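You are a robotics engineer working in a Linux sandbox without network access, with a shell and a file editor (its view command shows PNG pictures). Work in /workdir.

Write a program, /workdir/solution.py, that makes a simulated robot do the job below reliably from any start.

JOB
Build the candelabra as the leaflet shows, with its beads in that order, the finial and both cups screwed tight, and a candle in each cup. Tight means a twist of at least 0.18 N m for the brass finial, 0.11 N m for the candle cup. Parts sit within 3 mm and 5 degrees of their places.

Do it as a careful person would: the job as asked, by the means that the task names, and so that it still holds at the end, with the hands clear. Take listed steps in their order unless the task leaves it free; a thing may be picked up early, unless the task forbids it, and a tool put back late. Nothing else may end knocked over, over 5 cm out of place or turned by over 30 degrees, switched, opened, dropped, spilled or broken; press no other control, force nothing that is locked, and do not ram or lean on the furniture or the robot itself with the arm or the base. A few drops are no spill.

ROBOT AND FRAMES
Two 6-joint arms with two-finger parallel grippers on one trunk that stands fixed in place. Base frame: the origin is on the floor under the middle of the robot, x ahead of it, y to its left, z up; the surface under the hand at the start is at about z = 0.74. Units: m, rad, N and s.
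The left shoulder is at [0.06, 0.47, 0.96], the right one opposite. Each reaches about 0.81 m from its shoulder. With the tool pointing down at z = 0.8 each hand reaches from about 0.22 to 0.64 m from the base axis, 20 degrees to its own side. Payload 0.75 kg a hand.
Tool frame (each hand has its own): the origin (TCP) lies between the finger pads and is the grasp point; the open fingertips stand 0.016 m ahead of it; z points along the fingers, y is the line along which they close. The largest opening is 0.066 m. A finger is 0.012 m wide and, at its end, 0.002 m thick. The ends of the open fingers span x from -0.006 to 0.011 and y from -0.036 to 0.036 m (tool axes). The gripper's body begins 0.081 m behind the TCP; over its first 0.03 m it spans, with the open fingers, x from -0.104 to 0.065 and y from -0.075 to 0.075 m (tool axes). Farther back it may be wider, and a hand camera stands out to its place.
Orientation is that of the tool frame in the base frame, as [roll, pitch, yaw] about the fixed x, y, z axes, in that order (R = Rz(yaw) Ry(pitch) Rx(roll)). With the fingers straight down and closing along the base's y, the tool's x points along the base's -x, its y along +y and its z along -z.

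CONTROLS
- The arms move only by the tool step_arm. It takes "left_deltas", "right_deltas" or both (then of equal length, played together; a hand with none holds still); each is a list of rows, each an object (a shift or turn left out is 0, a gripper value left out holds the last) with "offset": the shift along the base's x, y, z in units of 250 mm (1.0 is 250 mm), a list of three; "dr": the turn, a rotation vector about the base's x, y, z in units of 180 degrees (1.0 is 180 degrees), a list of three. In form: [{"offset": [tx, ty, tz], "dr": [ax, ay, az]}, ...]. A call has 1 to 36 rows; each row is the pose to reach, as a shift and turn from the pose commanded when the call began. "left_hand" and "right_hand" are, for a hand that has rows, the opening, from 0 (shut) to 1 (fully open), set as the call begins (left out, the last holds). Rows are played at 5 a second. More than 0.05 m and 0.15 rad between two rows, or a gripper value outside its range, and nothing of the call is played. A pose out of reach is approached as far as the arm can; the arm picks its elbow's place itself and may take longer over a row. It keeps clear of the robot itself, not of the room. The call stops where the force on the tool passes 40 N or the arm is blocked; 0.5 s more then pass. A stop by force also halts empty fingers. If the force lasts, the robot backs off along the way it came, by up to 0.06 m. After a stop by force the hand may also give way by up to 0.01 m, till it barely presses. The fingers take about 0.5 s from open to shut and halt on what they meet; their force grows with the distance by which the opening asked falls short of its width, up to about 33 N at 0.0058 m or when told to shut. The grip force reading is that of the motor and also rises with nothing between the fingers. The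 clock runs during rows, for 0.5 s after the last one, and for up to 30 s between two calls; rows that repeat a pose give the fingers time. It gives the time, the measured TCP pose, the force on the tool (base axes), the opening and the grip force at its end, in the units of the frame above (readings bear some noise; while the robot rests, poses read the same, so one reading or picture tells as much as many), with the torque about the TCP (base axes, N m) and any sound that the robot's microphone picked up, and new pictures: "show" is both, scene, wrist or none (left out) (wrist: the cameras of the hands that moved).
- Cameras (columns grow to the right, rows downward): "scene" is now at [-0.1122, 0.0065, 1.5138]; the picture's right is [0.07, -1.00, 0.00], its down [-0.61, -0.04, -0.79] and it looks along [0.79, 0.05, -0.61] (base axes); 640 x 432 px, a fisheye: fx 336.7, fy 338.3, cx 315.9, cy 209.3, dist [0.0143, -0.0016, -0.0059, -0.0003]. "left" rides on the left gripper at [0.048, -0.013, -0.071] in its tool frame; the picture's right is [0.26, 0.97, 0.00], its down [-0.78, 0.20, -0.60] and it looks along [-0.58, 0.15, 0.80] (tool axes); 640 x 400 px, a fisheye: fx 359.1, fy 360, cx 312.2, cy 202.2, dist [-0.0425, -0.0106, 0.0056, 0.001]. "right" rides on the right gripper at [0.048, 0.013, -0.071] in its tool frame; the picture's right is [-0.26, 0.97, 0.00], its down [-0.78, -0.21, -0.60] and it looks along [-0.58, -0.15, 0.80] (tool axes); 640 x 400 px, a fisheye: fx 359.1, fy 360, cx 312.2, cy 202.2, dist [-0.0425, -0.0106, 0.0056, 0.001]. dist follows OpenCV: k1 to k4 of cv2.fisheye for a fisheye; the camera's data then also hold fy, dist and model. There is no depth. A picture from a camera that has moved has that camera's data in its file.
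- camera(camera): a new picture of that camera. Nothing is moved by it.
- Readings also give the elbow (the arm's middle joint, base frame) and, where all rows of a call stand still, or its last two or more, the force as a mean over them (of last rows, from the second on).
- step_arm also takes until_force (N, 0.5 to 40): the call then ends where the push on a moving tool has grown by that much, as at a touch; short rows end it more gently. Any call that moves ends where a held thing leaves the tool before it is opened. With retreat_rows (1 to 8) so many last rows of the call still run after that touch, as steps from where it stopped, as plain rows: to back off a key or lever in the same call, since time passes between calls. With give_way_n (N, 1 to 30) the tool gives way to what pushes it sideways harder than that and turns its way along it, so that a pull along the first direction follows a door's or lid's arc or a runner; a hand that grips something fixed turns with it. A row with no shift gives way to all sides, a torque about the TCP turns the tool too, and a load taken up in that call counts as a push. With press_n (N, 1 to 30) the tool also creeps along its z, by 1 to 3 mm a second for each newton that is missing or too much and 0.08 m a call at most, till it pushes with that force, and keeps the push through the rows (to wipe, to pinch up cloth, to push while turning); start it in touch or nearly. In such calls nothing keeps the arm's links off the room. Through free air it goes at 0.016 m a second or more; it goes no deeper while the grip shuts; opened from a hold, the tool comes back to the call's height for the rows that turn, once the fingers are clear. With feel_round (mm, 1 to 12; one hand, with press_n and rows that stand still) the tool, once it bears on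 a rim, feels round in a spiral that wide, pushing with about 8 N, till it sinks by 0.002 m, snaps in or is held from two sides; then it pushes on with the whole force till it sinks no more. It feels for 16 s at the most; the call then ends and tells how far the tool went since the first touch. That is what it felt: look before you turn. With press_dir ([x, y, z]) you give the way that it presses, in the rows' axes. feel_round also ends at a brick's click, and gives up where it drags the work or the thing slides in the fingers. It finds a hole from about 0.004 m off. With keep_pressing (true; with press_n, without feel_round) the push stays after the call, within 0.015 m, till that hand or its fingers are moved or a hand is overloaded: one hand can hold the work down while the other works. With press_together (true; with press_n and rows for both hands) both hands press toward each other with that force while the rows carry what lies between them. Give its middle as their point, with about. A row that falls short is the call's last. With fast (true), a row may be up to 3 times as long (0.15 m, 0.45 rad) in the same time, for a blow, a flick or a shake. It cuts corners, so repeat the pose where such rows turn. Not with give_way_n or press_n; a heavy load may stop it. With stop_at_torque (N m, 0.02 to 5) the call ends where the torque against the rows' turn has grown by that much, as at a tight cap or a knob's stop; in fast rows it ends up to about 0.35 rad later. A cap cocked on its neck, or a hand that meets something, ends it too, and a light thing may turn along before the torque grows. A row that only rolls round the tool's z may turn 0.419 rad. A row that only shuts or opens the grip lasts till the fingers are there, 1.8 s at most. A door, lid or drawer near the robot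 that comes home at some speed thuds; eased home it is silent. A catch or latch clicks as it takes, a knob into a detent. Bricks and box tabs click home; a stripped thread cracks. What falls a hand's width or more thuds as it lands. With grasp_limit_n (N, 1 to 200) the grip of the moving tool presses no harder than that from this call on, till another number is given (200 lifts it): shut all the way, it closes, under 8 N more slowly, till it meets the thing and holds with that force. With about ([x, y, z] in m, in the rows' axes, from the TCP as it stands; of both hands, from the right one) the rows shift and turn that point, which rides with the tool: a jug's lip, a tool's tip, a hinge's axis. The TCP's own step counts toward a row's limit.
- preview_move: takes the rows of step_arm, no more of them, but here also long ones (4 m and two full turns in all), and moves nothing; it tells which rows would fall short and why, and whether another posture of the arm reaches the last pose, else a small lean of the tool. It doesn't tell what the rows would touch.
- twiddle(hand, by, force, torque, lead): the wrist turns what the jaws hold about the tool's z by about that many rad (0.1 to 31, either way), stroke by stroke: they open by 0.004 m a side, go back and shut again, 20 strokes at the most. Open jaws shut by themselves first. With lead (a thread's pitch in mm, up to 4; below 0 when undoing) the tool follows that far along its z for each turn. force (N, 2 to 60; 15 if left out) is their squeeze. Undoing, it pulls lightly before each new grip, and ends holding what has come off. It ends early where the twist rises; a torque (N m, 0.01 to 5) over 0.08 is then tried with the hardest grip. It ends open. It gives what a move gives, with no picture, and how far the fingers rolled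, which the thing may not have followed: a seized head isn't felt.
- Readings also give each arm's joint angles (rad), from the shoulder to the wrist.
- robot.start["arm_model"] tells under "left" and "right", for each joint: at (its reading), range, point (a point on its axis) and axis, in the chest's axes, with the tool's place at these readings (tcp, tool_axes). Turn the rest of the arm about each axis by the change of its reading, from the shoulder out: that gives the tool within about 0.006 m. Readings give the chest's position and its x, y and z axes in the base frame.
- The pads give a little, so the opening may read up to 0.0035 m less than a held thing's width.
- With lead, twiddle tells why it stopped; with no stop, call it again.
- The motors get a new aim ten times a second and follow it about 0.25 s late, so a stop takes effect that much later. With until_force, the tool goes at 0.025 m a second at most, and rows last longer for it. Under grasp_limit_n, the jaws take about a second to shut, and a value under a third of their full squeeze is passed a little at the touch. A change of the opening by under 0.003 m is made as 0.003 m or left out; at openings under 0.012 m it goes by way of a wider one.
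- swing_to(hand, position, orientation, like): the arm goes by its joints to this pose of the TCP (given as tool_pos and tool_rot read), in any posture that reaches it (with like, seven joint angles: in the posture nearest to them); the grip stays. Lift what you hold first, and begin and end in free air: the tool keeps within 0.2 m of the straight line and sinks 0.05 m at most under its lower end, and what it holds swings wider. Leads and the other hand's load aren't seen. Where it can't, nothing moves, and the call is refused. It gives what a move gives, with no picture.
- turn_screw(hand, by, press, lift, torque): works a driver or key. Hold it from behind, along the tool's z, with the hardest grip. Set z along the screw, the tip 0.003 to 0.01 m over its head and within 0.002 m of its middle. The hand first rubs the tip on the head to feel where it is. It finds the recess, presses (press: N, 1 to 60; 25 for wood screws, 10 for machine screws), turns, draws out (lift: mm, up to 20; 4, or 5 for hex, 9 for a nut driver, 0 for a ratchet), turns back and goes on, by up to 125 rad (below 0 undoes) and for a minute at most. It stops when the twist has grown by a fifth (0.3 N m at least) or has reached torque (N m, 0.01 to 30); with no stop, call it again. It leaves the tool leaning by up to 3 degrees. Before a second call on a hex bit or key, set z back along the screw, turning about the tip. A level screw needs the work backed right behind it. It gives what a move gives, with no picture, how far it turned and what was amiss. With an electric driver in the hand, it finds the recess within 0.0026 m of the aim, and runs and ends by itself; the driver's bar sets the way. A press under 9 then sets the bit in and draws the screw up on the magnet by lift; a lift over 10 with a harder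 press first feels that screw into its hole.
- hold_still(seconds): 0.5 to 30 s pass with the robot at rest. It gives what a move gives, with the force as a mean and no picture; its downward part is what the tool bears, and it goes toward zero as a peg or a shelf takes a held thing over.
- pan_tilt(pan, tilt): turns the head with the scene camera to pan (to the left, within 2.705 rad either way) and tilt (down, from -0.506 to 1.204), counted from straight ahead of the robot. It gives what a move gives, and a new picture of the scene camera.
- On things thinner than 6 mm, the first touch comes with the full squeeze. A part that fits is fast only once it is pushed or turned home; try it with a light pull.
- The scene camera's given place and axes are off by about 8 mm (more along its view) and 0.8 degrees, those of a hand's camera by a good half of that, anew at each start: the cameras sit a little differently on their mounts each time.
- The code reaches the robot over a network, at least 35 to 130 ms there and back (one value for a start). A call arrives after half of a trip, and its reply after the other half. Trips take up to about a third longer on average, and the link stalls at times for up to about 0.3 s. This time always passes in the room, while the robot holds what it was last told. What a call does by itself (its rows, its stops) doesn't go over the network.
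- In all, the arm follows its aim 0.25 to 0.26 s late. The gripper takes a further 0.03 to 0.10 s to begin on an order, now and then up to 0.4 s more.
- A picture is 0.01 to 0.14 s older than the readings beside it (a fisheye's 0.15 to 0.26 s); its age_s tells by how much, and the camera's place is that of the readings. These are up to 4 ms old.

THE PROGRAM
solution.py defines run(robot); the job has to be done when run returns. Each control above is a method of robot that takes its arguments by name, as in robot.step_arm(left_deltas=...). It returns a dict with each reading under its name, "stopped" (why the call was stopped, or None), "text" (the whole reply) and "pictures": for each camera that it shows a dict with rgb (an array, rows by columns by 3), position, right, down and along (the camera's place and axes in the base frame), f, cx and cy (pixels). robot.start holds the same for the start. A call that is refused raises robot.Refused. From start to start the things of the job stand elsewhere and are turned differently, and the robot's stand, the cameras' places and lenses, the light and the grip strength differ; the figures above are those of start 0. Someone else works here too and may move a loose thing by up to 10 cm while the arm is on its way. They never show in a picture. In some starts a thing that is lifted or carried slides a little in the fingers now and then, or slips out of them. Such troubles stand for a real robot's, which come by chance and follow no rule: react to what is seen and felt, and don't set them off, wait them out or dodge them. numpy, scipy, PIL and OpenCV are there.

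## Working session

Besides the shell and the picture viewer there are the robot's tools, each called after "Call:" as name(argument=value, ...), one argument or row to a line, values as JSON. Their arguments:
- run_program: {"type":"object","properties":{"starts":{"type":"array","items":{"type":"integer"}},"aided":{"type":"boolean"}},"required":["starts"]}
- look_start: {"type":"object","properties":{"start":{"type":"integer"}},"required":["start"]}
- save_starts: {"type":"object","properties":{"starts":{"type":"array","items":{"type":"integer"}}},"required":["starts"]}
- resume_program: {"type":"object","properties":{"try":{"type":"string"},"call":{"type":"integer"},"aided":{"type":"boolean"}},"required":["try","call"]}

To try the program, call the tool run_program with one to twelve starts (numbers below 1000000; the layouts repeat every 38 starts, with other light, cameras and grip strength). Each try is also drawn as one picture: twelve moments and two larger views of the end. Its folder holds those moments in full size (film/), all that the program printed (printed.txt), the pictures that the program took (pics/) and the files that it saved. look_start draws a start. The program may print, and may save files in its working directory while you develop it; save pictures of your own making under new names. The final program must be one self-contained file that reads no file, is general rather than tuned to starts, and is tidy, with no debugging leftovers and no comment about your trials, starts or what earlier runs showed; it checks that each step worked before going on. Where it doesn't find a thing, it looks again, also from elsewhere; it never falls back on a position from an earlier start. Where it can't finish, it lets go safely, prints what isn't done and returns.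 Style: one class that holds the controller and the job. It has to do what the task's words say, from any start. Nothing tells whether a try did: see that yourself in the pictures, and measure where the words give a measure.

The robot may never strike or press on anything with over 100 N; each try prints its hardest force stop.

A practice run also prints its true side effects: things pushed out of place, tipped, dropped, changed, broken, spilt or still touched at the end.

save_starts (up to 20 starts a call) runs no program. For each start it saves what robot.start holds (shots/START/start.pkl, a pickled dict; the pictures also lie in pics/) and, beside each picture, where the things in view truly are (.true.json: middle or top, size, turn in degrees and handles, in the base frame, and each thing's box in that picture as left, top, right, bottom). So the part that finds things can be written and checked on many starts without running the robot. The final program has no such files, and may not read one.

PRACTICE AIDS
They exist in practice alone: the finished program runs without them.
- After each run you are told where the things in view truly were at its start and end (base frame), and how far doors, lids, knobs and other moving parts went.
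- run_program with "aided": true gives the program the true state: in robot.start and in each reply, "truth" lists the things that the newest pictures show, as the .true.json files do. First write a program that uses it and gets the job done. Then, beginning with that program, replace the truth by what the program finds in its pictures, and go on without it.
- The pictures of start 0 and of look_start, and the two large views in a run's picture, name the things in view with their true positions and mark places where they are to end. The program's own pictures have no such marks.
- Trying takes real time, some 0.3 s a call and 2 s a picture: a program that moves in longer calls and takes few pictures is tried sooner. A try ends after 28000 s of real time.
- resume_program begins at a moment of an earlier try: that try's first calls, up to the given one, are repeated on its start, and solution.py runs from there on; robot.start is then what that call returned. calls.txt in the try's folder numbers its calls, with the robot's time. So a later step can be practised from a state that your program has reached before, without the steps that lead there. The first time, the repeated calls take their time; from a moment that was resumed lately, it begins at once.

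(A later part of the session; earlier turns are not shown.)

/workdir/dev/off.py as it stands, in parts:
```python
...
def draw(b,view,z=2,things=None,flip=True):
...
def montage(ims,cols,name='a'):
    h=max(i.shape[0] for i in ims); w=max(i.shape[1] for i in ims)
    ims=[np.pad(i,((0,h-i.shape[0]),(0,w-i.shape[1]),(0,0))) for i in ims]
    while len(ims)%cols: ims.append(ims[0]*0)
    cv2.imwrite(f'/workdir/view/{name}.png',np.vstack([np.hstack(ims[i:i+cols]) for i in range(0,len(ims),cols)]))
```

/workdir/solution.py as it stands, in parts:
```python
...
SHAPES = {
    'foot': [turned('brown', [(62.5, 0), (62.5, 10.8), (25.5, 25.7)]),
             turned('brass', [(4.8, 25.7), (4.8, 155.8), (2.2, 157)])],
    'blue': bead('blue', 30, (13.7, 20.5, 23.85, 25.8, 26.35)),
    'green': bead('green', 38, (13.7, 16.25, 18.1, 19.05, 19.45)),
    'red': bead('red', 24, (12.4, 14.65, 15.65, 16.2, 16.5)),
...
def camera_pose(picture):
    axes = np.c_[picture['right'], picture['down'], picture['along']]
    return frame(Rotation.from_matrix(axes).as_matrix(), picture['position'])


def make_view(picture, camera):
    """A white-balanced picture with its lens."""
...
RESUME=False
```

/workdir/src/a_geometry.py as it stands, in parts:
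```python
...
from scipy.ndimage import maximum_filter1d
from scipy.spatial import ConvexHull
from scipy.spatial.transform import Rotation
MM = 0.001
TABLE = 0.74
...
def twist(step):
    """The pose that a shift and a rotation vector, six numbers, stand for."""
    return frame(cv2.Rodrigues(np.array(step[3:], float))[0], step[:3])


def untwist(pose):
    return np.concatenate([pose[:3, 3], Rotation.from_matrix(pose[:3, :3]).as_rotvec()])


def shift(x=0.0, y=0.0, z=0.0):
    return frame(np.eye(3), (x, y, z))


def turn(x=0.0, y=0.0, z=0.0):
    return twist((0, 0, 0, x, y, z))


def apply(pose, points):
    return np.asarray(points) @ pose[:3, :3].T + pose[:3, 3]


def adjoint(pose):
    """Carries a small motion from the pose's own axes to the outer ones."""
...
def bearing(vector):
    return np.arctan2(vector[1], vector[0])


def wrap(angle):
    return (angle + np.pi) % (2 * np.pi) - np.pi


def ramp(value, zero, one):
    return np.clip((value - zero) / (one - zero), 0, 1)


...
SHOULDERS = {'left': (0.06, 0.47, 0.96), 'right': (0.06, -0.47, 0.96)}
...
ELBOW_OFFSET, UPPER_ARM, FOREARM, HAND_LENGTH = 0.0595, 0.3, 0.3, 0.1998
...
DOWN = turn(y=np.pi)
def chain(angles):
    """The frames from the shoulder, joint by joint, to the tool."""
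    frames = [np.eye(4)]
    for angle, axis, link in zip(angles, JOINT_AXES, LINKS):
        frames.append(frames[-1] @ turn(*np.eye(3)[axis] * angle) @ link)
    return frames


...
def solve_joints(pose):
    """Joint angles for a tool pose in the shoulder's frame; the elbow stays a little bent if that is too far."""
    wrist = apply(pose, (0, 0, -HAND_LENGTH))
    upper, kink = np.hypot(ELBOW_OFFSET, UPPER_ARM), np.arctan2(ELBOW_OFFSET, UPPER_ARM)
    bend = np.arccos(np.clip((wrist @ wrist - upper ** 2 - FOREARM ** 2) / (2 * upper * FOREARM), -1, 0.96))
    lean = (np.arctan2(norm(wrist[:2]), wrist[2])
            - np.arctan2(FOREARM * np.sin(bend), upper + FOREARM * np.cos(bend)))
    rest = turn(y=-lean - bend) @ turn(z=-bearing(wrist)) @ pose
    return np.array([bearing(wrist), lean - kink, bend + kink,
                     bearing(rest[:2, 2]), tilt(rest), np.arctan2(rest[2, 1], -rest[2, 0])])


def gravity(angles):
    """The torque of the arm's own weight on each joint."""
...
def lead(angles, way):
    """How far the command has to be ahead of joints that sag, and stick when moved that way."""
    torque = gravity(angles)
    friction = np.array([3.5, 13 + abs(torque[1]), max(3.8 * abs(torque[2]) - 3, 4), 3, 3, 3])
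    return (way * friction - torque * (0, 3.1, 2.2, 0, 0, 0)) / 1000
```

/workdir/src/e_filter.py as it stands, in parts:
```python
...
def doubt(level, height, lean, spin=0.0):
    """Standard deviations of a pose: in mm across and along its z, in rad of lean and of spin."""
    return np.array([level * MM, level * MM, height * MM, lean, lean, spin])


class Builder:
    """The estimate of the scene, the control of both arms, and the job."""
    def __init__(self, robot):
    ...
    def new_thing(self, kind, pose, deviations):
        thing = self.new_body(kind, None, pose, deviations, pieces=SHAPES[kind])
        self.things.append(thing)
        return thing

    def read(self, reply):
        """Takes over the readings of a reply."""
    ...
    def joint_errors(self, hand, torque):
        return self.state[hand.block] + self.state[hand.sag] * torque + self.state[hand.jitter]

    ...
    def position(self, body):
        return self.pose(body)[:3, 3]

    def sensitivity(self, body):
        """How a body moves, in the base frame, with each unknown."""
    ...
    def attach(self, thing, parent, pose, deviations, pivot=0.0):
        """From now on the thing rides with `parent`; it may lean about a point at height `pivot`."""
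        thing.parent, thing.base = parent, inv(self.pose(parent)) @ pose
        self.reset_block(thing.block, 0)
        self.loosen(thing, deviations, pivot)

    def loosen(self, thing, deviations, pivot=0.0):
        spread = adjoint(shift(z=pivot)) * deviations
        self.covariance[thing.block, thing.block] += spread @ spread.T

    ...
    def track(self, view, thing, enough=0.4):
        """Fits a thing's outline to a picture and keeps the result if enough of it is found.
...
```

View /workdir/view/a.png

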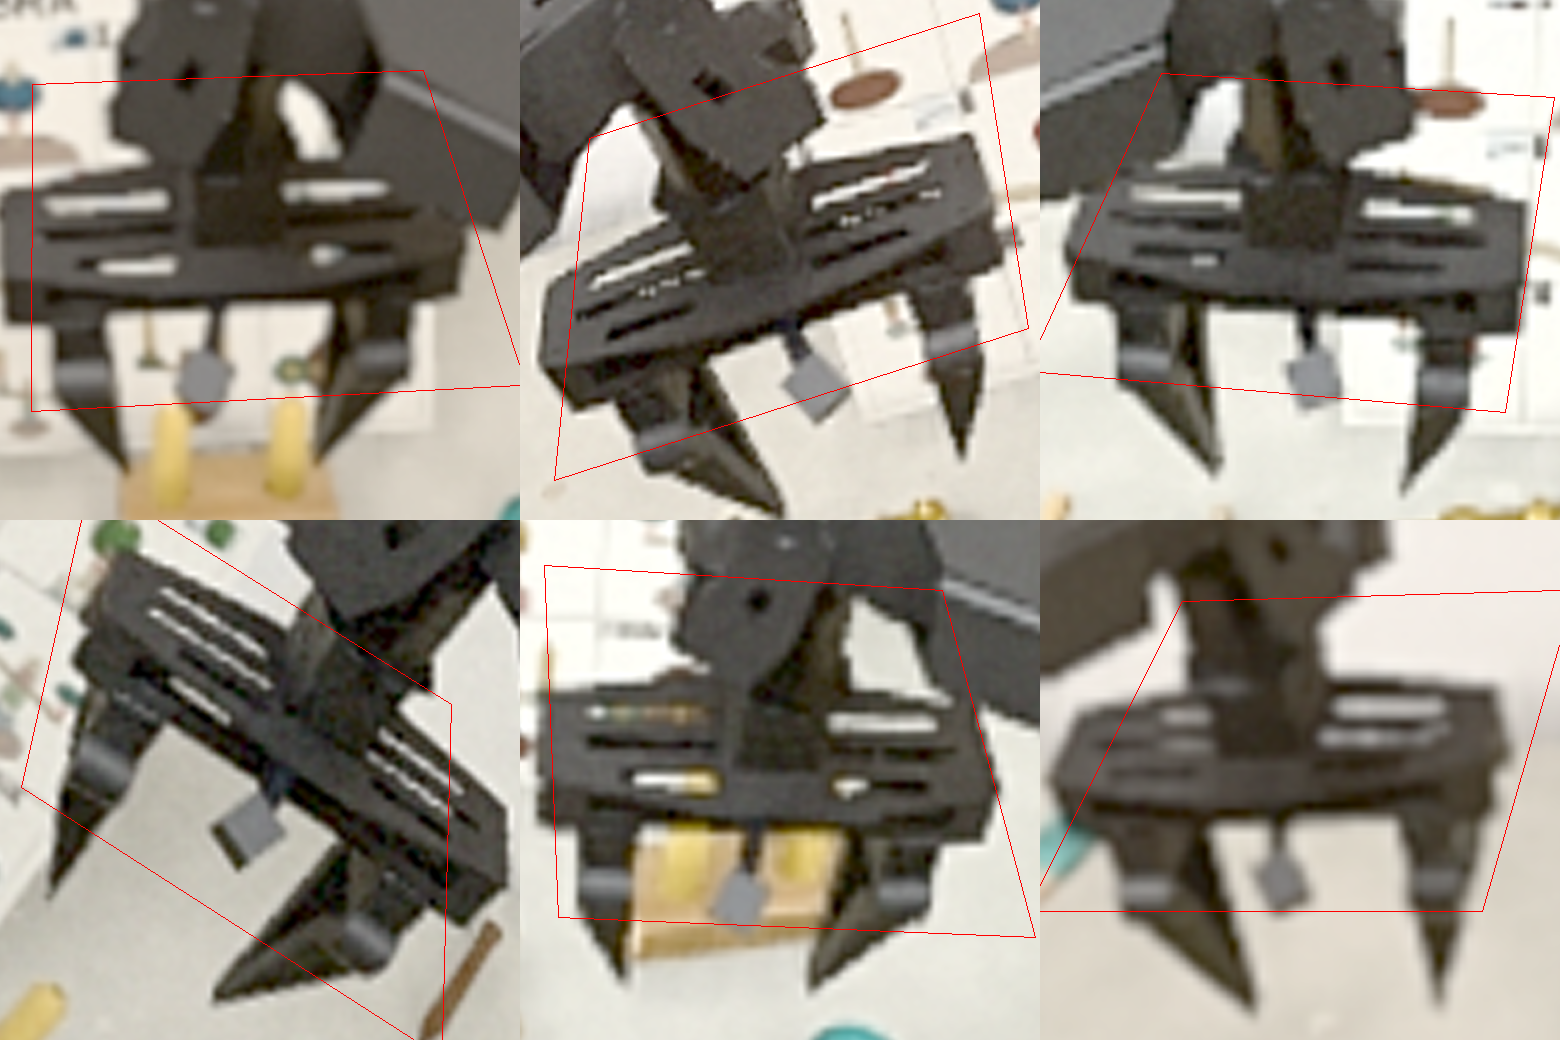

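```bash
cd /workdir/src; python - <<'E'
s=open('a_geometry.py').read()
s=s.replace('''the arm is straight if that is too far."""''','''the elbow stays a little bent if that is too far."""''').replace("(2 * upper * FOREARM), -1, 1))","(2 * upper * FOREARM), -1, 0.96))")
open('a_geometry.py','w').write(s)
E
cat > d_grips.py <<'E'
# ---------------------------------------------------------------- grips (in mm)

def grip(height, depth, width, spare=16):
    """The pads meet a part `height` above its bottom and `depth` ahead of the TCP, and open by `spare`."""
    return Record(height=height * MM, depth=depth * MM, width=width * MM, opening=min(width + spare, 66) * MM)


GRIPS = {'foot': grip(125, 6, 8, 24), 'blue': grip(15, 9, 52), 'cream': grip(8.5, 11, 42), 'green': grip(19, 9, 38),
         'red': grip(12, 10, 32), 'arm': grip(5, 13, 29.5), 'finial': grip(11, 9, 24.7), 'dish': grip(11, 9, 54),
         'cup': grip(22, 8, 28.3), 'candle': grip(68, 6, 20)}
WIDEST = 0.066
PITCHES = (0.0, 0.2, 0.35, 0.5, 0.65, 0.8)


def hold(kind, pitch):
    """The pose, in the tool's frame, of an upright part that is gripped with the tool pitched outward."""
    return (shift(2.5 * MM * (kind not in ('finial', 'cup')), 0, GRIPS[kind].depth)
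            @ DOWN @ turn(y=pitch) @ shift(z=-GRIPS[kind].height))


def gripper_balls(opening):
    """Balls (x, y, z, radius) in the tool's frame that fill the fingers, the body, both cameras and the wrist."""
    half = opening / MM / 2
    one = [(-1, 1, 15, 1), (8, 1, 15, 1), (3, 2, 11, 3), (-3, 5, 2, 4), (8, 5, 2, 4), (-5, 8, -12, 6),
           (8, 8, -12, 6), (-9, 13, -28, 9), (9, 13, -28, 9), (-8, 16, -46, 13), (8, 16, -46, 13),
           (-12, 16, -68, 14), (12, 16, -68, 14)]
    balls = [(x, side * (half + y), z, r) for x, y, z, r in one for side in (-1, 1)]
    balls += [(x, y, -95, 14) for x in (-24, -8, 8, 24) for y in np.linspace(-64, 64, 9)]
    balls += [(52, y, -78, 15) for y in (-14, 14)]
    balls += [(x, y, z, 17) for x in (-50, -70, -88) for y in (-10, 10) for z in (-98, -125, -150)]
    balls += [(0, 0, z, 38) for z in (-135, -170, -200)]
    return np.array(balls) * MM


E
cat > g_motion.py <<'E'
    # ------------------------------------------------------------ moving

    def call(self, control, **arguments):
        return self.read(getattr(self.robot, control)(**arguments))

    def joints_for(self, hand, pose):
        """The joint readings at which the tool truly has this pose."""
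        angles = solve_joints(inv(self.pose(hand.parent)) @ pose)
        return angles - self.joint_errors(hand, gravity(angles))

    def anchor(self, hand):
        """Sets the command outright, since rows only count from it."""
        hand.command = hand.angles + lead(hand.angles, 0)
        hand.way = np.zeros(6)
        pose = hand.parent.base @ chain(hand.command)[-1]
        self.call('swing_to', hand=hand.name, position=pose[:3, 3].tolist(),
                  orientation=Rotation.from_matrix(pose[:3, :3]).as_euler('xyz').tolist(),
                  like=list(self.reply[hand.name + '_joint angles']))
        hand.anchored = True

    def play(self, hand, commands, rest=0, **options):
        """Sends commanded joint angles as rows, and tells whether all were played in full."""
        poses = [chain(hand.command)[-1]]
        steps = [hand.command]
        for command in commands:
            move = untwist(inv(poses[-1]) @ chain(command)[-1])
            count = 1 + int(max(norm(move[:3]) / 0.044, norm(move[3:]) / 0.135))
            steps += list(np.linspace(steps[-1], command, count + 1)[1:])
            poses += [chain(step)[-1] for step in steps[-count:]]
        steps, poses = steps + steps[-1:] * rest, poses + poses[-1:] * rest
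        for first in range(0, len(poses) - 1, 36):
            start = poses[first]
            rows = [{'offset': ((pose - start)[:3, 3] / 0.25).tolist(),
                     'dr': (untwist(pose @ inv(start))[3:] / np.pi).tolist()} for pose in poses[first + 1:first + 37]]
            reply = self.call('step_arm', **{hand.name + '_deltas': rows}, **options)
            hand.command = steps[first + len(rows)]
            if reply['stopped'] or 'out of reach' in reply['text']:
                self.cast_off(hand)
                return False
        return True

    def cast_off(self, hand):
        """The robot has changed the command by itself, to about where the arm is."""
        hand.command, hand.way, hand.anchored = hand.angles, np.zeros(6), False

    def follow(self, hand, path, **options):
        """Moves through these joint readings, allowing for sag and friction."""
        last, commands = hand.angles, []
        extra = np.clip(hand.command - last - lead(last, hand.way), -0.012, 0.012)
        for angles in path:
            moves = abs(angles - last) > 0.0006
            way = np.where(moves, np.sign(angles - last), hand.way)
            extra = extra * (way == hand.way) * np.exp(-abs(angles - last) / 0.15)
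            hand.way, last = way, np.where(moves, angles, last)
            commands.append(angles + lead(angles, way) + extra)
        return self.play(hand, commands, **options)

    def move(self, hand, goal, pace=0.012, **options):
        """Moves the tool along a straight line, by `pace` a row."""
        start = self.pose(hand)
        step = untwist(inv(start) @ goal)
        count = 1 + int(max(norm(step[:3]) / pace, norm(step[3:]) / 0.08))
        return self.follow(hand, [self.joints_for(hand, start @ twist(step * (k + 1) / count)) for k in range(count)],
                           **options)

    def rise(self, hand, height, pace=0.012, **options):
        return self.move(hand, shift(z=height) @ self.pose(hand), pace, **options)

    def trim(self, hand, body, goal, tolerance=0.35 * MM):
        """Brings the hand, or what it holds, over a point by the wrist alone, which sticks least."""
        for _ in range(4):
            miss = (goal - self.position(body))[:2]
            if norm(miss) < tolerance:
                break
            rates = (adjoint(shift(*-self.position(body))) @ self.sensitivity(hand)[:, hand.block])[:2, 3:5]
            step = np.linalg.solve(rates.T @ rates + 1e-4 * np.eye(2), rates.T @ miss)
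            self.follow(hand, [hand.angles + np.r_[0, 0, 0, np.clip(step, -0.03, 0.03), 0]])

    def settle(self, hand, goal, tolerance, pace=0.012):
        """Moves to a pose, and again for as long as the tool rests off it."""
        for _ in range(4):
            self.move(hand, goal, pace)
            if norm(self.position(hand) - goal[:3, 3]) < tolerance:
                break

    def set_opening(self, hand, opening, **options):
        self.play(hand, [], rest=2, **{hand.name + '_hand': min(opening / WIDEST, 1.0)}, **options)

    def travel(self, hand, goal, **options):
        """Goes to a pose through the air, high enough to clear whatever lies on the way."""
        if not hand.anchored:
            self.anchor(hand)
        shoulder = self.pose(hand.parent)
        ends = [solve_joints(inv(shoulder) @ pose) for pose in (self.pose(hand), goal)]
        count = 2 + int(norm((ends[1] - ends[0]) * (0.6, 0.4, 0.3, 0.2, 0.2, 0.15)) / 0.02)
        poses = np.array([shoulder @ chain(angles)[-1] for angles in np.linspace(*ends, count)])
        poses[:, 2, 3] = np.linspace(poses[0, 2, 3], poses[-1, 2, 3], count)
        balls = gripper_balls(hand.gap if hand.held else WIDEST)
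        if hand.held:
            load = inv(self.pose(hand)) @ self.pose(hand.held)
            balls = np.vstack([balls] + [np.append(apply(load, p.centre), p.radius) for p in hand.held.pieces])
        lifts = np.arange(0, 0.3, 0.015)
        room = np.array([self.clearance(shift(z=lift) @ poses, balls, hand.held) for lift in lifts])
        blocked = room < np.minimum(0.02, room.max(0))
        needed = (blocked * (lifts[:, None] + 0.015)).max(0)
        needed[[0, -1]] = 0
        heights = maximum_filter1d(poses[:, 2, 3] + needed, 3)
        heights = np.minimum(np.maximum.accumulate(heights), np.maximum.accumulate(heights[::-1])[::-1])
        if needed.any():
            poses[:, 2, 3] = heights
        corners = [self.pose(hand), *poses, goal]
        steps = [untwist(inv(a) @ b) for a, b in zip(corners, corners[1:])]
        length = np.cumsum([0] + [max(norm(s[:3]) / 0.035, norm(s[3:]) / 0.12) + 1e-6 for s in steps])
        marks = np.interp(np.linspace(0, length[-1], 2 + int(length[-1]))[1:-1], length, np.arange(len(length)))
        path = [corners[int(mark)] @ twist(steps[int(mark)] * (mark % 1)) for mark in marks] + [goal]
        return self.follow(hand, [self.joints_for(hand, pose) for pose in path], **options)

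    def park(self, hand):
        side = np.sign(SHOULDERS[hand.name][1])
        goal = shift(0.3, 0.56 * side, 1.05) @ turn(z=0.36 * side) @ DOWN
        if norm(self.position(hand) - goal[:3, 3]) > 0.04:
            self.travel(hand, goal)

    # ------------------------------------------------------------ planning

    def clearance(self, poses, balls, ignored=None):
        """For each tool pose: the least distance of the balls from all things, up to 3 cm."""
        centres = (poses[:, None, :3, :3] @ balls[:, :3, None])[..., 0] + poses[:, None, :3, 3]
        distance = np.full(centres.shape[:2], np.inf)
        for thing in self.things:
            if thing is ignored:
                continue
            local = apply(inv(self.pose(thing)), centres)
            for piece in thing.pieces:
                near = norm(local - piece.centre, axis=2) < piece.radius + balls[:, 3] + 0.03
                if piece.faces is not None and near.any():
                    outside = (local[near] @ piece.faces[:, :3].T + piece.faces[:, 3]).max(1)
                    distance[near] = np.minimum(distance[near], outside)
        return np.minimum((distance - balls[:, 3]).min(1), 0.03)

    def strain(self, hand, pose):
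        """How awkward a tool pose is for an arm: 0 at ease, infinite out of reach."""
        _, _, elbow, forearm, wrist, roll = solve_joints(inv(hand.parent.base) @ pose)
        if not (0.62 < elbow < 2.6 and abs(forearm) < 1.5 and 0.3 < wrist < 2.05 and abs(roll) < 2.7):
            return np.inf
        return 2 * ramp(elbow, 1.0, 0.62) ** 2 + ramp(wrist, 0.7, 0.3) ** 2 + 0.4 * abs(forearm) + 0.2 * abs(roll)

    def ways(self, hand, thing, place, lift, headings=None):
        """The best (cost, heading) for each pitch at which the hand can hold the thing at a place and above it."""
        outward = bearing(place[:3, 3] - SHOULDERS[hand.name])
        if headings is None:
            headings = outward + np.arange(-5, 6) * np.pi / 10
        options = []
        for pitch, heading in itertools.product(PITCHES, headings):
            pose = self.facing(place, heading) @ inv(hold(thing.kind, pitch))
            cost = max(self.strain(hand, pose), self.strain(hand, shift(z=lift) @ pose))
            if np.isfinite(cost):
                options.append((cost, pitch, heading, pose))
        best = {}
        if options:
            poses, balls = np.array([option[3] for option in options]), gripper_balls(GRIPS[thing.kind].opening)[6:]
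            room = np.min([self.clearance(shift(z=z) @ poses, balls, thing) for z in np.linspace(0, lift, 3)], axis=0)
            for (cost, pitch, heading, _), gap in zip(options, room):
                if gap > 2 * MM:
                    best[pitch] = min(best.get(pitch, (np.inf, 0)), (cost + 3 * ramp(gap, 0.015, 0) ** 2, heading))
        return best

    @staticmethod
    def facing(place, heading):
        """The place turned about its own z until its x has that heading."""
        return place @ turn(z=heading - bearing(place[:3, 0]))

E
sed -i 's/^from scipy.spatial import ConvexHull/from scipy.ndimage import maximum_filter1d\nfrom scipy.spatial import ConvexHull/' a_geometry.py
sed -i 's/angles=np.zeros(6), way=np.zeros(6))/anchored=False)/' e_filter.py
cat > /workdir/dev/exp_head.py <<'E'

import pickle,time
np.set_printoptions(precision=1,suppress=True,linewidth=200)
NAME={'candelabra foot':'foot','blue clay bead':'blue','cream clay bead':'cream','green clay bead':'green','red clay bead':'red','candelabra arm':'arm','drip dish':'dish','beeswax candle':'candle','brass finial':'finial','candle cup':'cup','candle block':'block'}
class X(Builder):
    log=[]
    def call(s,control,**k):
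        r=Builder.call(s,control,**k); r['call']=(control,k); s.log.append(r); s.n=getattr(s,'n',0)+1; r['n']=s.n
        ex=[l for l in r['text'].split('\n') if not l.startswith(('time_s','left_','right_','chest','head pan','left joints allow','right joints allow','stops so far'))]
        if ex: print('  #',s.n,ex)
        return r
    def snap(s,name):
        d={k:v for k,v in vars(s).items() if k not in('robot','reply')}; pickle.dump(d,open(f'snap_{name}.pkl','wb')); print('SNAP',name,'call',s.n,'t',s.reply['time_s'])
    def kind(s,k): return [t for t in s.things if t.kind==k]
    def true(s,t,r=None):
        c=[a for a in (r or s.reply).get('truth',[]) if NAME.get(a['name'])==t.kind]
        if c:
            a=min(c,key=lambda a:norm(a['centre'][:2]-s.position(t)[:2])); return a['centre'][:2],a['foot_top_z'],a['yaw'],a['tilt']
    def look(s,hand,tag=''):
        s.play(hand,[],rest=1,show='wrist'); r=s.reply; v=make_view(r['pictures'][hand.name],hand.camera); out={}
        if not hand.held and hand.gap>.06:
            for f in hand.fingers: s.track(v,f)
        for t in s.things:
            out[t.number]=s.track(v,t)
            if t is hand.held and (out[t.number] or 0)<.4:
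                print('held lost',out[t.number]); s.loosen(t,doubt(3,3,.1),GRIPS[t.kind].height); out[t.number]=s.track(v,t)
        r['snap']=pickle.dumps({k:v for k,v in vars(s).items() if k in('state','things','hands','head')}); r['tag']=tag
        return out
    def begin(s):
        for h in s.hands: s.park(h)
        r=s.call('pan_tilt',pan=0,tilt=.8)
        for k in SHAPES:
            for t in r['truth']:
                if NAME.get(t['name'])==k: s.new_thing(k,shift(*t['centre'][:2],t['foot_top_z'][0])@turn(z=np.radians(t['yaw'])),doubt(6,6,.07,.05) if k=='arm' else doubt(6,.5,.03) if k=='candle' else doubt(6,.1,.001,.05*(k=='block')))
        s.head.base=camera_pose(r['pictures']['scene']); v=make_view(r['pictures']['scene'],s.head)
        for t in s.things: s.track(v,t)
        for h in s.hands:
            g=np.sign(SHOULDERS[h.name][1])
            for x,y,z,hd,p in ((.3,.35,1.0,-.5,0),(.3,.12,.98,.3,0),(.45,.15,.98,-2,0),(.36,.2,.95,-.8,.4)):
                s.travel(h,shift(x,y*g,z)@turn(z=hd*g)@turn(y=-p)@DOWN); s.look(h,'survey')
            s.park(h)
    def pick(s,h,t,pitch,heading):
        for o in s.hands:
            if o is not h: s.park(o)
        g=GRIPS[t.kind]
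        def goal():
            T=s.pose(t); hd=heading if t.kind!='arm' else heading+wrap(2*(bearing(T[:3,0])-heading))/2
            return s.facing(T,hd)@inv(hold(t.kind,pitch))
        s.travel(h,shift(z=.06)@goal(),**{h.name+'_hand':g.opening/WIDEST}); f=s.look(h,'above')[t.number]
        if (f or 0)<.4:
            r=s.call('pan_tilt',pan=0,tilt=.8); print('not there',f,s.true(t),s.position(t)*1e3); return False
        s.move(h,shift(z=.012)@goal()); s.look(h,'near'); s.settle(h,goal(),1.5*MM,.005); s.trim(h,h,goal()[:3,3],.5*MM)
        e=untwist(inv(goal())@s.pose(h))*1e3; s.set_opening(h,0)
        T=s.pose(t) if t.kind=='arm' else s.facing(s.pose(t),heading); H=inv(s.pose(h))@T; H[1,3]-=apply(H,(0,0,g.height))[1]
        s.attach(t,h,s.pose(h)@H,doubt(1,1,.03,.03*(t.kind=='arm')),g.height); h.held=t
        s.rise(h,.035); f=s.look(h,'held')[t.number]
        print('pick',t.kind,h.name,pitch,'miss',e,'gap',h.gap,'found',f and round(f,2),'hold',s.state[t.block]*1e3,'sd',np.sqrt(np.diag(s.covariance)[t.block])*1e3,s.true(t))
        return True
    def over(s,h,seat,heading,entry):
        t=h.held
        goal=lambda z:s.facing(seat(),heading)@shift(z=z)@inv(s.pose(t))@s.pose(h)
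        rel=lambda:untwist(inv(s.facing(seat(),heading))@s.pose(t))[:5]*1e3
        s.travel(h,goal(entry+.025)); s.loosen(t,doubt(.5,.5,.02),GRIPS[t.kind].height); s.look(h,'over')
        s.move(h,goal(entry+.012),.005); s.move(h,goal(entry+.005),.003); a=rel(); s.trim(h,t,seat()[:3,3]); b=rel(); s.look(h,'close'); c=rel(); s.trim(h,t,seat()[:3,3])
        print(' over',a,b,c,rel(),s.true(t,[r for r in s.log if r['pictures']][-1]))
        return goal,rel
    def sink(s,h,seat,z,pace):
        return s.move(h,shift(*(apply(seat(),(0,0,z))-s.position(h.held)))@s.pose(h),pace)
    def release(s,h,parent,pose,up):
        t=h.held; s.set_opening(h,GRIPS[t.kind].opening); h.held=None; s.attach(t,parent,pose,doubt(1.5,2,.01,.05*(t.kind=='arm')) if parent else doubt(3,.1,.001))
        s.loosen(s.things[0],doubt(1,0,0)); s.rise(h,up); f=s.look(h,'after')
        print(' after',t.kind,f[t.number],s.state[t.block]*1e3,s.true(t),'foot',s.true(s.things[0]))
    def thread(s,t,parent,local,entry,pitch,hand=None,headings=None):
        seat=lambda:s.pose(parent)@local; best=None
        for h in s.hands:
            a=s.ways(h,t,s.pose(t),.05,bearing(s.pose(t)[:3,0])+np.array([0,np.pi]) if t.kind=='arm' else None); b=s.ways(h,t,seat()@shift(z=max(entry-.05,0)),min(entry,.05)+.015,headings)
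            for p in set(a)&set(b):
                c=a[p][0]+b[p][0]+5*abs(p-pitch)
                if best is None or c<best[0]: best=(c,h,p,a[p][1],b[p][1])
        c,h,p,ha,hb=best
        assert s.pick(h,t,p,ha); goal,rel=s.over(h,seat,hb,entry)
        return h,seat,hb,goal,rel
    def relay(s,t,h,spot):
        a=s.ways(h,t,s.pose(t),.05); seat=lambda:shift(*spot,TABLE); b=s.ways(h,t,seat(),.05); p=min(set(a)&set(b),key=lambda p:a[p][0]+b[p][0]+p)
        assert s.pick(h,t,p,a[p][1]); goal=lambda z:s.facing(seat(),b[p][1])@shift(z=z)@inv(s.pose(t))@s.pose(h)
        s.travel(h,goal(.03)); s.move(h,goal(.006)); s.sink(h,seat,-.003,.003); print(' down',s.position(t)*1e3); s.release(h,None,shift(*s.position(t)[:2],TABLE),.05)
    def bead(s,t,parent,local,entry,pitch,headings=None):
        h,seat,hb,goal,rel=s.thread(t,parent,local,entry,pitch,headings=headings)
        for k in range(3):
            s.sink(h,seat,entry-.012,.002); print(' in',rel(),entry*1e3,s.reply[h.name+'_wrist_force'])
            if rel()[2]<entry*1e3-5: break
            s.look(h,'blocked'); s.sink(h,seat,entry+.012,.005); s.loosen(t,doubt(.5,.5,.02),GRIPS[t.kind].height); s.sink(h,seat,entry+.004,.003); s.look(h,'again'); s.trim(h,t,seat()[:3,3])
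        zs=np.arange(entry-.012,-.0041,-.002); room=s.clearance(np.array([goal(z) for z in zs]),gripper_balls(h.gap)[24:],t); z=zs[np.minimum.accumulate(room)>.004][-1]
        s.sink(h,seat,z,.005); print(' low',round(z*1e3),rel(),s.reply[h.name+'_wrist_force'])
        s.release(h,parent,s.facing(seat(),hb),entry-z+.01)
def run(robot):
    s=X.__new__(X)
    if RESUME: vars(s).update(pickle.loads(SNAP)); s.robot=robot; s.read(robot.start)
    else: s.__init__(robot); s.log.append(robot.start)
    try: job(s,robot)
    finally: pickle.dump(s.log,open('log.pkl','wb'))
E
cat > /workdir/dev/mk.sh <<'E'
#!/bin/bash
# usage: mk.sh [snapfile] < job
cd /workdir; cat src/[a-g]_*.py dev/exp_head.py - > solution.py
if [ -n "$1" ]; then python -c "
import zlib,base64
print('RESUME=True\nimport zlib,base64\nSNAP=zlib.decompress(base64.b64decode(%r))'%base64.b64encode(zlib.compress(open('$1','rb').read())))" >> solution.py; else echo RESUME=False >> solution.py; fi
python -c "import solution"
E
chmod +x /workdir/dev/mk.sh; /workdir/dev/mk.sh <<'E'
def job(s,robot):
    s.begin(); s.snap('begin'); foot=s.things[0]; z=.0257
    for k,hh,p in (('blue',.030,.5),('cream',.016,.35),('green',.038,0),('arm',.0073,0),('red',.024,0)):
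        t=s.kind(k)[0]; o=bearing(s.position(foot)-SHOULDERS['left'])
        s.bead(t,foot,shift(z=z),.157-z,p,[o+np.pi/2,o-np.pi/2] if k=='arm' else None); z+=hh; s.snap(k)
E
```

```text
(no output)
```

Call:
run_program(
  starts=[13],
  aided=true,
)

```text
start 13: the program crashed; ended at 48 s after 23 calls; force stops 0; side effects: none; picture: runs/008_start13/film.png
truly, at the start (base frame, m): candelabra foot middle [0.421, 0.073, 0.818], turned -54.0 degrees; blue clay bead middle [0.259, 0.467, 0.755], turned -84.0 degrees; cream clay bead middle [0.311, 0.224, 0.748], turned -178.0 degrees; green clay bead middle [0.494, 0.215, 0.759], turned -60.0 degrees; candelabra arm middle [0.378, 0.439, 0.75], turned -101.0 degrees; red clay bead middle [0.505, 0.315, 0.752], turned -90.0 degrees; drip dish middle [0.273, -0.118, 0.746], turned 121.0 degrees; beeswax candle middle [0.462, -0.193, 0.795], turned -104.0 degrees; drip dish middle [0.272, -0.028, 0.746], turned 177.0 degrees; beeswax candle middle [0.445, -0.261, 0.795], turned -104.0 degrees; brass finial middle [0.497, -0.064, 0.756], turned 116.0 degrees; candle cup middle [0.272, 0.12, 0.757], turned -49.0 degrees; candle cup middle [0.336, -0.24, 0.757], turned -8.0 degrees; candle block middle [0.454, -0.227, 0.753], turned -104.0 degrees; arm rest middle [0.404, 0.318, 0.747], turned -92.0 degrees; leaflet middle [0.678, 0.01, 0.873], turned -102.0 degrees
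truly, at the end (base frame, m): candelabra foot middle [0.421, 0.073, 0.818], turned -54.0 degrees; blue clay bead middle [0.259, 0.467, 0.755], turned -84.0 degrees; cream clay bead middle [0.311, 0.224, 0.748], turned -178.0 degrees; green clay bead middle [0.494, 0.215, 0.759], turned -60.0 degrees; candelabra arm middle [0.378, 0.439, 0.75], turned -101.0 degrees; red clay bead middle [0.505, 0.315, 0.752], turned -90.0 degrees; drip dish middle [0.273, -0.118, 0.746], turned 121.0 degrees; beeswax candle middle [0.462, -0.193, 0.795], turned -104.0 degrees; drip dish middle [0.272, -0.028, 0.746], turned 177.0 degrees; beeswax candle middle [0.445, -0.261, 0.795], turned -104.0 degrees; brass finial middle [0.497, -0.064, 0.756], turned 116.0 degrees; candle cup middle [0.272, 0.12, 0.757], turned -49.0 degrees; candle cup middle [0.336, -0.24, 0.757], turned -8.0 degrees; arm rest middle [0.404, 0.318, 0.747], turned -92.0 degrees
SNAP begin call 23 t 47.6
Traceback (most recent call last):
  File "solution.py", line 844, in run
    try: job(s,robot)
         ~~~^^^^^^^^^
  File "solution.py", line 850, in job
    s.bead(t,foot,shift(z=z),.157-z,p,[o+np.pi/2,o-np.pi/2] if k=='arm' else None); z+=hh; s.snap(k)
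    ~~~~~~^^^^^^^^^^^^^^^^^^^^^^^^^^^^^^^^^^^^^^^^^^^^^^^^^^^^^^^^^^^^^^^^^^^^^^^^
  File "solution.py", line 832, in bead
    h,seat,hb,goal,rel=s.thread(t,parent,local,entry,pitch,headings=headings)
                       ~~~~~~~~^^^^^^^^^^^^^^^^^^^^^^^^^^^^^^^^^^^^^^^^^^^^^^
  File "solution.py", line 824, in thread
    c,h,p,ha,hb=best
    ^^^^^^^^^^^
TypeError: cannot unpack non-iterable NoneType object
```

```bash
cd /workdir; cat >> dev/off.py <<'E'
def load(path):
    b=Builder.__new__(Builder); vars(b).update(pickle.load(open(path,'rb'))); return b
def snapped(r):
    b=Builder.__new__(Builder); vars(b).update(pickle.loads(r['snap'])); return b
def shown(r,z=1):
    b=snapped(r); (c,p),=r['pictures'].items(); cam=b.head if c=='scene' else [h for h in b.hands if h.name==c][0].camera
    im=draw(b,make_view(p,cam),z); cv2.putText(im,f"{r['n']} {c[0]} {r.get('tag','')}",(5,20),0,.6,(0,0,255),2); return im
E
python - <<'E'
exec(open('/workdir/dev/off.py').read())
np.set_printoptions(precision=2)
b=load('runs/008_start13/snap_begin.pkl'); h=b.hands[0]; t=b.things[1]
print(b.ways(h,t,b.pose(t),.05)); seat=b.pose(b.things[0])@shift(z=.107); print(b.ways(h,t,seat,.065))
for pl in (b.pose(t),seat,shift(z=.065)@seat):
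  for p in (0,.35,.65):
    T=b.facing(pl,bearing(pl[:3,3]-SHOULDERS['left']))@inv(hold('blue',p)); print(T[:3,3],T[:3,2],solve_joints(inv(h.parent.base)@T),b.clearance(T[None],gripper_balls(.066)[6:],t))
E
```

```text
{}
{0.0: (np.float64(0.1121873608774216), np.float64(-0.832283454257386)), 0.2: (np.float64(0.0006062058265096377), np.float64(-0.832283454257386)), 0.35: (np.float64(0.0007757187353084757), np.float64(-0.832283454257386)), 0.5: (np.float64(0.20833794375834902), np.float64(-0.832283454257386)), 0.65: (np.float64(0.6034883541099821), np.float64(-0.2039649235394274)), 0.8: (np.float64(0.7252658181290298), np.float64(0.4243536071785312))}
[0.26 0.47 0.76] [-0.  0. -1.] [-0.02  0.15  2.66  0.    0.33 -0.  ] [0.03]
[0.26 0.47 0.76] [ 0.34 -0.01 -0.94] [-0.02  0.13  2.9   3.14  0.24 -3.14] [0.03]
[0.26 0.47 0.76] [ 0.61 -0.01 -0.8 ] [-0.02  0.47  3.06  3.14  1.04 -3.14] [0.03]
[0.42 0.07 0.87] [-0. -0. -1.] [-0.83  0.75  1.05 -0.    1.34  0.  ] [0.03]
[0.42 0.07 0.87] [ 0.23 -0.25 -0.94] [-0.83  0.51  1.52 -0.    0.76  0.  ] [0.03]
[0.42 0.08 0.87] [ 0.41 -0.45 -0.8 ] [-0.83  0.41  1.81 -0.    0.27  0.  ] [0.03]
[0.42 0.07 0.94] [-0. -0. -1.] [-0.83  0.71  0.91 -0.    1.53  0.  ] [0.03]
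[0.42 0.07 0.94] [ 0.23 -0.25 -0.94] [-0.83  0.43  1.42 -0.    0.94  0.  ] [0.03]
[0.42 0.08 0.94] [ 0.41 -0.45 -0.8 ] [-0.83  0.3   1.74 -0.    0.46  0.  ] [0.03]
```

```bash
cd /workdir; sed -i 's/0.62 < elbow < 2.6 and abs(forearm) < 1.5 and 0.3 < wrist/0.62 < elbow < 2.8 and abs(forearm) < 1.5 and 0.25 < wrist/' src/g_motion.py; sed -i 's/^PITCHES = (0.0,/PITCHES = (-0.25, 0.0,/' src/d_grips.py
dev/mk.sh runs/008_start13/snap_begin.pkl <<'E'
def job(s,robot):
    foot=s.things[0]; z=.0257
    for k,hh,p in (('blue',.030,0),('cream',.016,.35),('green',.038,.5),('arm',.0073,0),('red',.024,0)):
        t=s.kind(k)[0]; o=bearing(s.position(foot)-SHOULDERS['left'])
        s.bead(t,foot,shift(z=z),.157-z,p,[o+np.pi/2,o-np.pi/2] if k=='arm' else None); z+=hh; s.snap(k)
E
```

```text
(no output)
```

Call:
resume_program(
  try="008_start13",
  call=23,
  aided=true,
)

```text
start 13: the program ran to its end; ended at 232 s after 134 calls; force stops 0; side effects: none; picture: runs/009_start13/film.png
truly, at the start (base frame, m): candelabra foot middle [0.421, 0.073, 0.818], turned -54.0 degrees; blue clay bead middle [0.259, 0.467, 0.755], turned -84.0 degrees; cream clay bead middle [0.311, 0.224, 0.748], turned -178.0 degrees; green clay bead middle [0.494, 0.215, 0.759], turned -60.0 degrees; candelabra arm middle [0.378, 0.439, 0.75], turned -101.0 degrees; red clay bead middle [0.505, 0.315, 0.752], turned -90.0 degrees; drip dish middle [0.273, -0.118, 0.746], turned 121.0 degrees; beeswax candle middle [0.462, -0.193, 0.795], turned -104.0 degrees; drip dish middle [0.272, -0.028, 0.746], turned 177.0 degrees; beeswax candle middle [0.445, -0.261, 0.795], turned -104.0 degrees; brass finial middle [0.497, -0.064, 0.756], turned 116.0 degrees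; candle cup middle [0.272, 0.12, 0.757], turned -49.0 degrees; candle cup middle [0.336, -0.24, 0.757], turned -8.0 degrees; candle block middle [0.454, -0.227, 0.753], turned -104.0 degrees; arm rest middle [0.404, 0.318, 0.747], turned -92.0 degrees; leaflet middle [0.678, 0.01, 0.873], turned -102.0 degrees
truly, at the end (base frame, m): candelabra foot middle [0.421, 0.073, 0.818], turned -54.0 degrees; blue clay bead middle [0.421, 0.074, 0.783], turned -130.0 degrees; cream clay bead middle [0.421, 0.074, 0.806], turned -91.0 degrees; green clay bead middle [0.421, 0.073, 0.833], turned -22.0 degrees; candelabra arm middle [0.421, 0.074, 0.862], turned 43.0 degrees; red clay bead middle [0.421, 0.074, 0.872], turned -119.0 degrees; drip dish middle [0.273, -0.118, 0.746], turned 121.0 degrees; beeswax candle middle [0.462, -0.193, 0.795], turned -104.0 degrees; drip dish middle [0.272, -0.028, 0.746], turned 177.0 degrees; beeswax candle middle [0.445, -0.261, 0.795], turned -104.0 degrees; brass finial middle [0.497, -0.064, 0.756], turned 116.0 degrees; candle cup middle [0.272, 0.12, 0.757], turned -49.0 degrees; candle cup middle [0.336, -0.24, 0.757], turned -8.0 degrees; leaflet middle [0.678, 0.01, 0.873], turned -102.0 degrees; arm rest middle [0.404, 0.318, 0.747], turned -92.0 degrees; candle block middle [0.454, -0.227, 0.753], turned -104.0 degrees
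0.2  0.4 12.2 13.4  0. ] ([0.312, 0.226], [0.777, 0.794], -178.0, 1)
 over [  0.6   0.7 107.2   1.7  -1.4] [  0.1   0.4 103.9   4.8   3.4] [  0.4   0.7 104.1   4.1   3.6] [  0.3   0.1 103.    2.8   5.5] ([0.422, 0.074], [0.9, 0.917], -91.0, 1)
 in [ 2.2  0.5 95.6  4.9 -7.5] 101.3 [1.1, -1.4, 2.3]
 low 1 [  0.3   1.2   1.9   0.4 -11. ] [2.7, -3.6, 3.0]
 after cream 0.9081601482124919 [-0.   0.1  1.2 -0.3  0.1  0. ] ([0.421, 0.074], [0.798, 0.814], -91.0, 0) foot ([0.421, 0.073], [0.74, 0.897], -54.0, 0)
SNAP cream call 74 t 120.0
pick green left 0.5 miss [ 0.6  0.4  0.8  0.8 10.  13.2] gap 0.0387 found 0.58 hold [-0.2  0.2  0.1 10.8 18.5  0. ] sd [ 0.7  0.4  0.3 17.9 22.8  0. ] ([0.494, 0.215], [0.773, 0.811], -61.0, 0)
held lost 0.35798343010819966
 over [-0.9  1.1 89.6  0.7  5.3] [ -0.4  -0.2  87.5 -10.9   2.2] [-0.5  0.4 87.4 -7.2 11.1] [ -1.3  -0.4  85.  -11.6  18.4] ([0.42, 0.075], [0.898, 0.942], -23.0, 8)
 in [  1.3   1.8  77.  -14.8  12.5] 85.3 [0.7, -1.0, 1.9]
 low -3 [ 1.2 -0.4 -0.6 -6.8 10.8] [3.3, 0.2, 3.9]
 after green 1.0 [ 0.6 -0.6  1.4  0.7  0.8  0. ] ([0.421, 0.073], [0.814, 0.852], -22.0, 0) foot ([0.421, 0.073], [0.74, 0.897], -54.0, 0)
SNAP green call 105 t 158.1
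pick arm left 0.0 miss [-0.1 -0.5  1.7  8.6 -7.2  7.5] gap 0.0294 found 0.92 hold [-0.8 -0.  -0.1 13.3  6.5  1.4] sd [ 0.4  0.2  0.5 15.   5.   2.3] ([0.379, 0.439], [0.774, 0.796], -101.0, 0)
 over [ 0.1  0.7 51.7  2.3  0.7] [ 1.   0.  51.8 -5.7  3.8] [ 0.5  0.3 52.5 -3.3  3.9] [ 0.1 -0.6 53.5 -7.7  7.6] ([0.422, 0.075], [0.902, 0.924], 43.0, 2)
 in [-0.5 -0.6 33.9 -2.6  9.6] 47.30000000000001 [-0.8, 1.6, 0.2]
 low -3 [ -0.3  -0.4   0.7 -11.6   7.6] [2.9, -2.2, 9.9]
 after arm 0.6504292018689177 [-1.1 -0.2  0.5  1.4  3.7 -3. ] ([0.421, 0.074], [0.852, 0.873], 43.0, 0) foot ([0.421, 0.073], [0.74, 0.897], -54.0, 0)
SNAP arm call 134 t 199.3
pick red left 0.0 miss [-0.2  0.4 -0.2 -2.2  0.4  1.2] gap 0.0323 found 0.8 hold [  0.5  -0.    0.4   3.1 -41.1   0. ] sd [ 0.3  0.3  0.5 15.  12.5  0. ] ([0.508, 0.314], [0.775, 0.8], -90.0, 0)
 over [ 0.1  0.1 45.9 -0.7 -1.1] [ 0.1  0.1 45.9 -0.7 -1.1] [ 0.2  0.5 47.  -1.7 -3.2] [-0.5  0.2 45.6 -2.7 -0.9] ([0.423, 0.073], [0.902, 0.927], -119.0, 2)
 in [ 0.1  0.  26.6 -2.7  0.1] 40.00000000000001 [-1.2, 1.5, 3.4]
 low -4 [ 0.   0.4  3.3 -2.7 -5.9] [1.2, -0.8, 15.8]
 after red 0.8170998301643491 [ 0.7  0.8  1.1 -0.3  0.3  0. ] ([0.421, 0.074], [0.86, 0.884], -119.0, 0) foot ([0.421, 0.073], [0.74, 0.897], -54.0, 0)
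SNAP red call 157 t 231.6
```

```bash
cd /workdir; head -8 runs/009_start13/printed.txt; cat > dev/show.py <<'E'
# usage: show.py run cols zoom tag|n ...
exec(open('/workdir/dev/off.py').read())
L=pickle.load(open(glob.glob(f'/workdir/runs/{sys.argv[1]}*/log.pkl')[0],'rb')); sel=sys.argv[4:]
rg=[tuple(map(int,a.split('-'))) for a in sel if '-' in a]
montage([shown(r,float(sys.argv[3])) for r in L if 'snap' in r and (r.get('tag') in sel or str(r['n']) in sel or any(a<=r['n']<=b for a,b in rg))],int(sys.argv[2]))
E
python dev/show.py 009 3 1 held over close
```

```text
pick blue left 0.0 miss [ -0.   -0.1   0.3   7.9  -2.9 -22.1] gap 0.0528 found 0.76 hold [  0.1  -0.    0.1  -8.1 -34.    0. ] sd [ 0.3  0.3  0.4 11.2 10.4  0. ] ([0.259, 0.465], [0.775, 0.806], -84.0, 0)
 over [ -0.1   0.1 133.8  -1.6   3.3] [ -0.1   0.1 133.8  -1.6   3.3] [ -0.3   1.1 134.1  -2.4   3.3] [  0.1   0.1 134.9  -7.3  -2.3] ([0.423, 0.074], [0.898, 0.93], -131.0, 2)
 in [ -0.1  -0.  118.6  -7.2   5.7] 131.3 [1.1, -2.1, 0.7]
 low 33 [-1.6  0.4 35.4 -5.5  6.8] [-0.1, -2.3, 1.4]
 after blue 0.8566210331458292 [-1.  -0.1  0.6  0.3 -1.   0. ] ([0.421, 0.074], [0.768, 0.798], -130.0, 0) foot ([0.421, 0.073], [0.74, 0.897], -54.0, 0)
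SNAP blue call 44 t 79.7
pick cream left 0.35 miss [ 0.  -0.9  1.4  2.4  5.7 -4.2] gap 0.0426 found 0.74 hold [ 0.3  0.3 -0.2 -9.  17.3  0. ] sd [ 0.5  0.2  0.4 12.2 13.4  0. ] ([0.312, 0.226], [0.777, 0.794], -178.0, 1)
 over [  0.6   0.7 107.2   1.7  -1.4] [  0.1   0.4 103.9   4.8   3.4] [  0.4   0.7 104.1   4.1   3.6] [  0.3   0.1 103.    2.8   5.5] ([0.422, 0.074], [0.9, 0.917], -91.0, 1)
```

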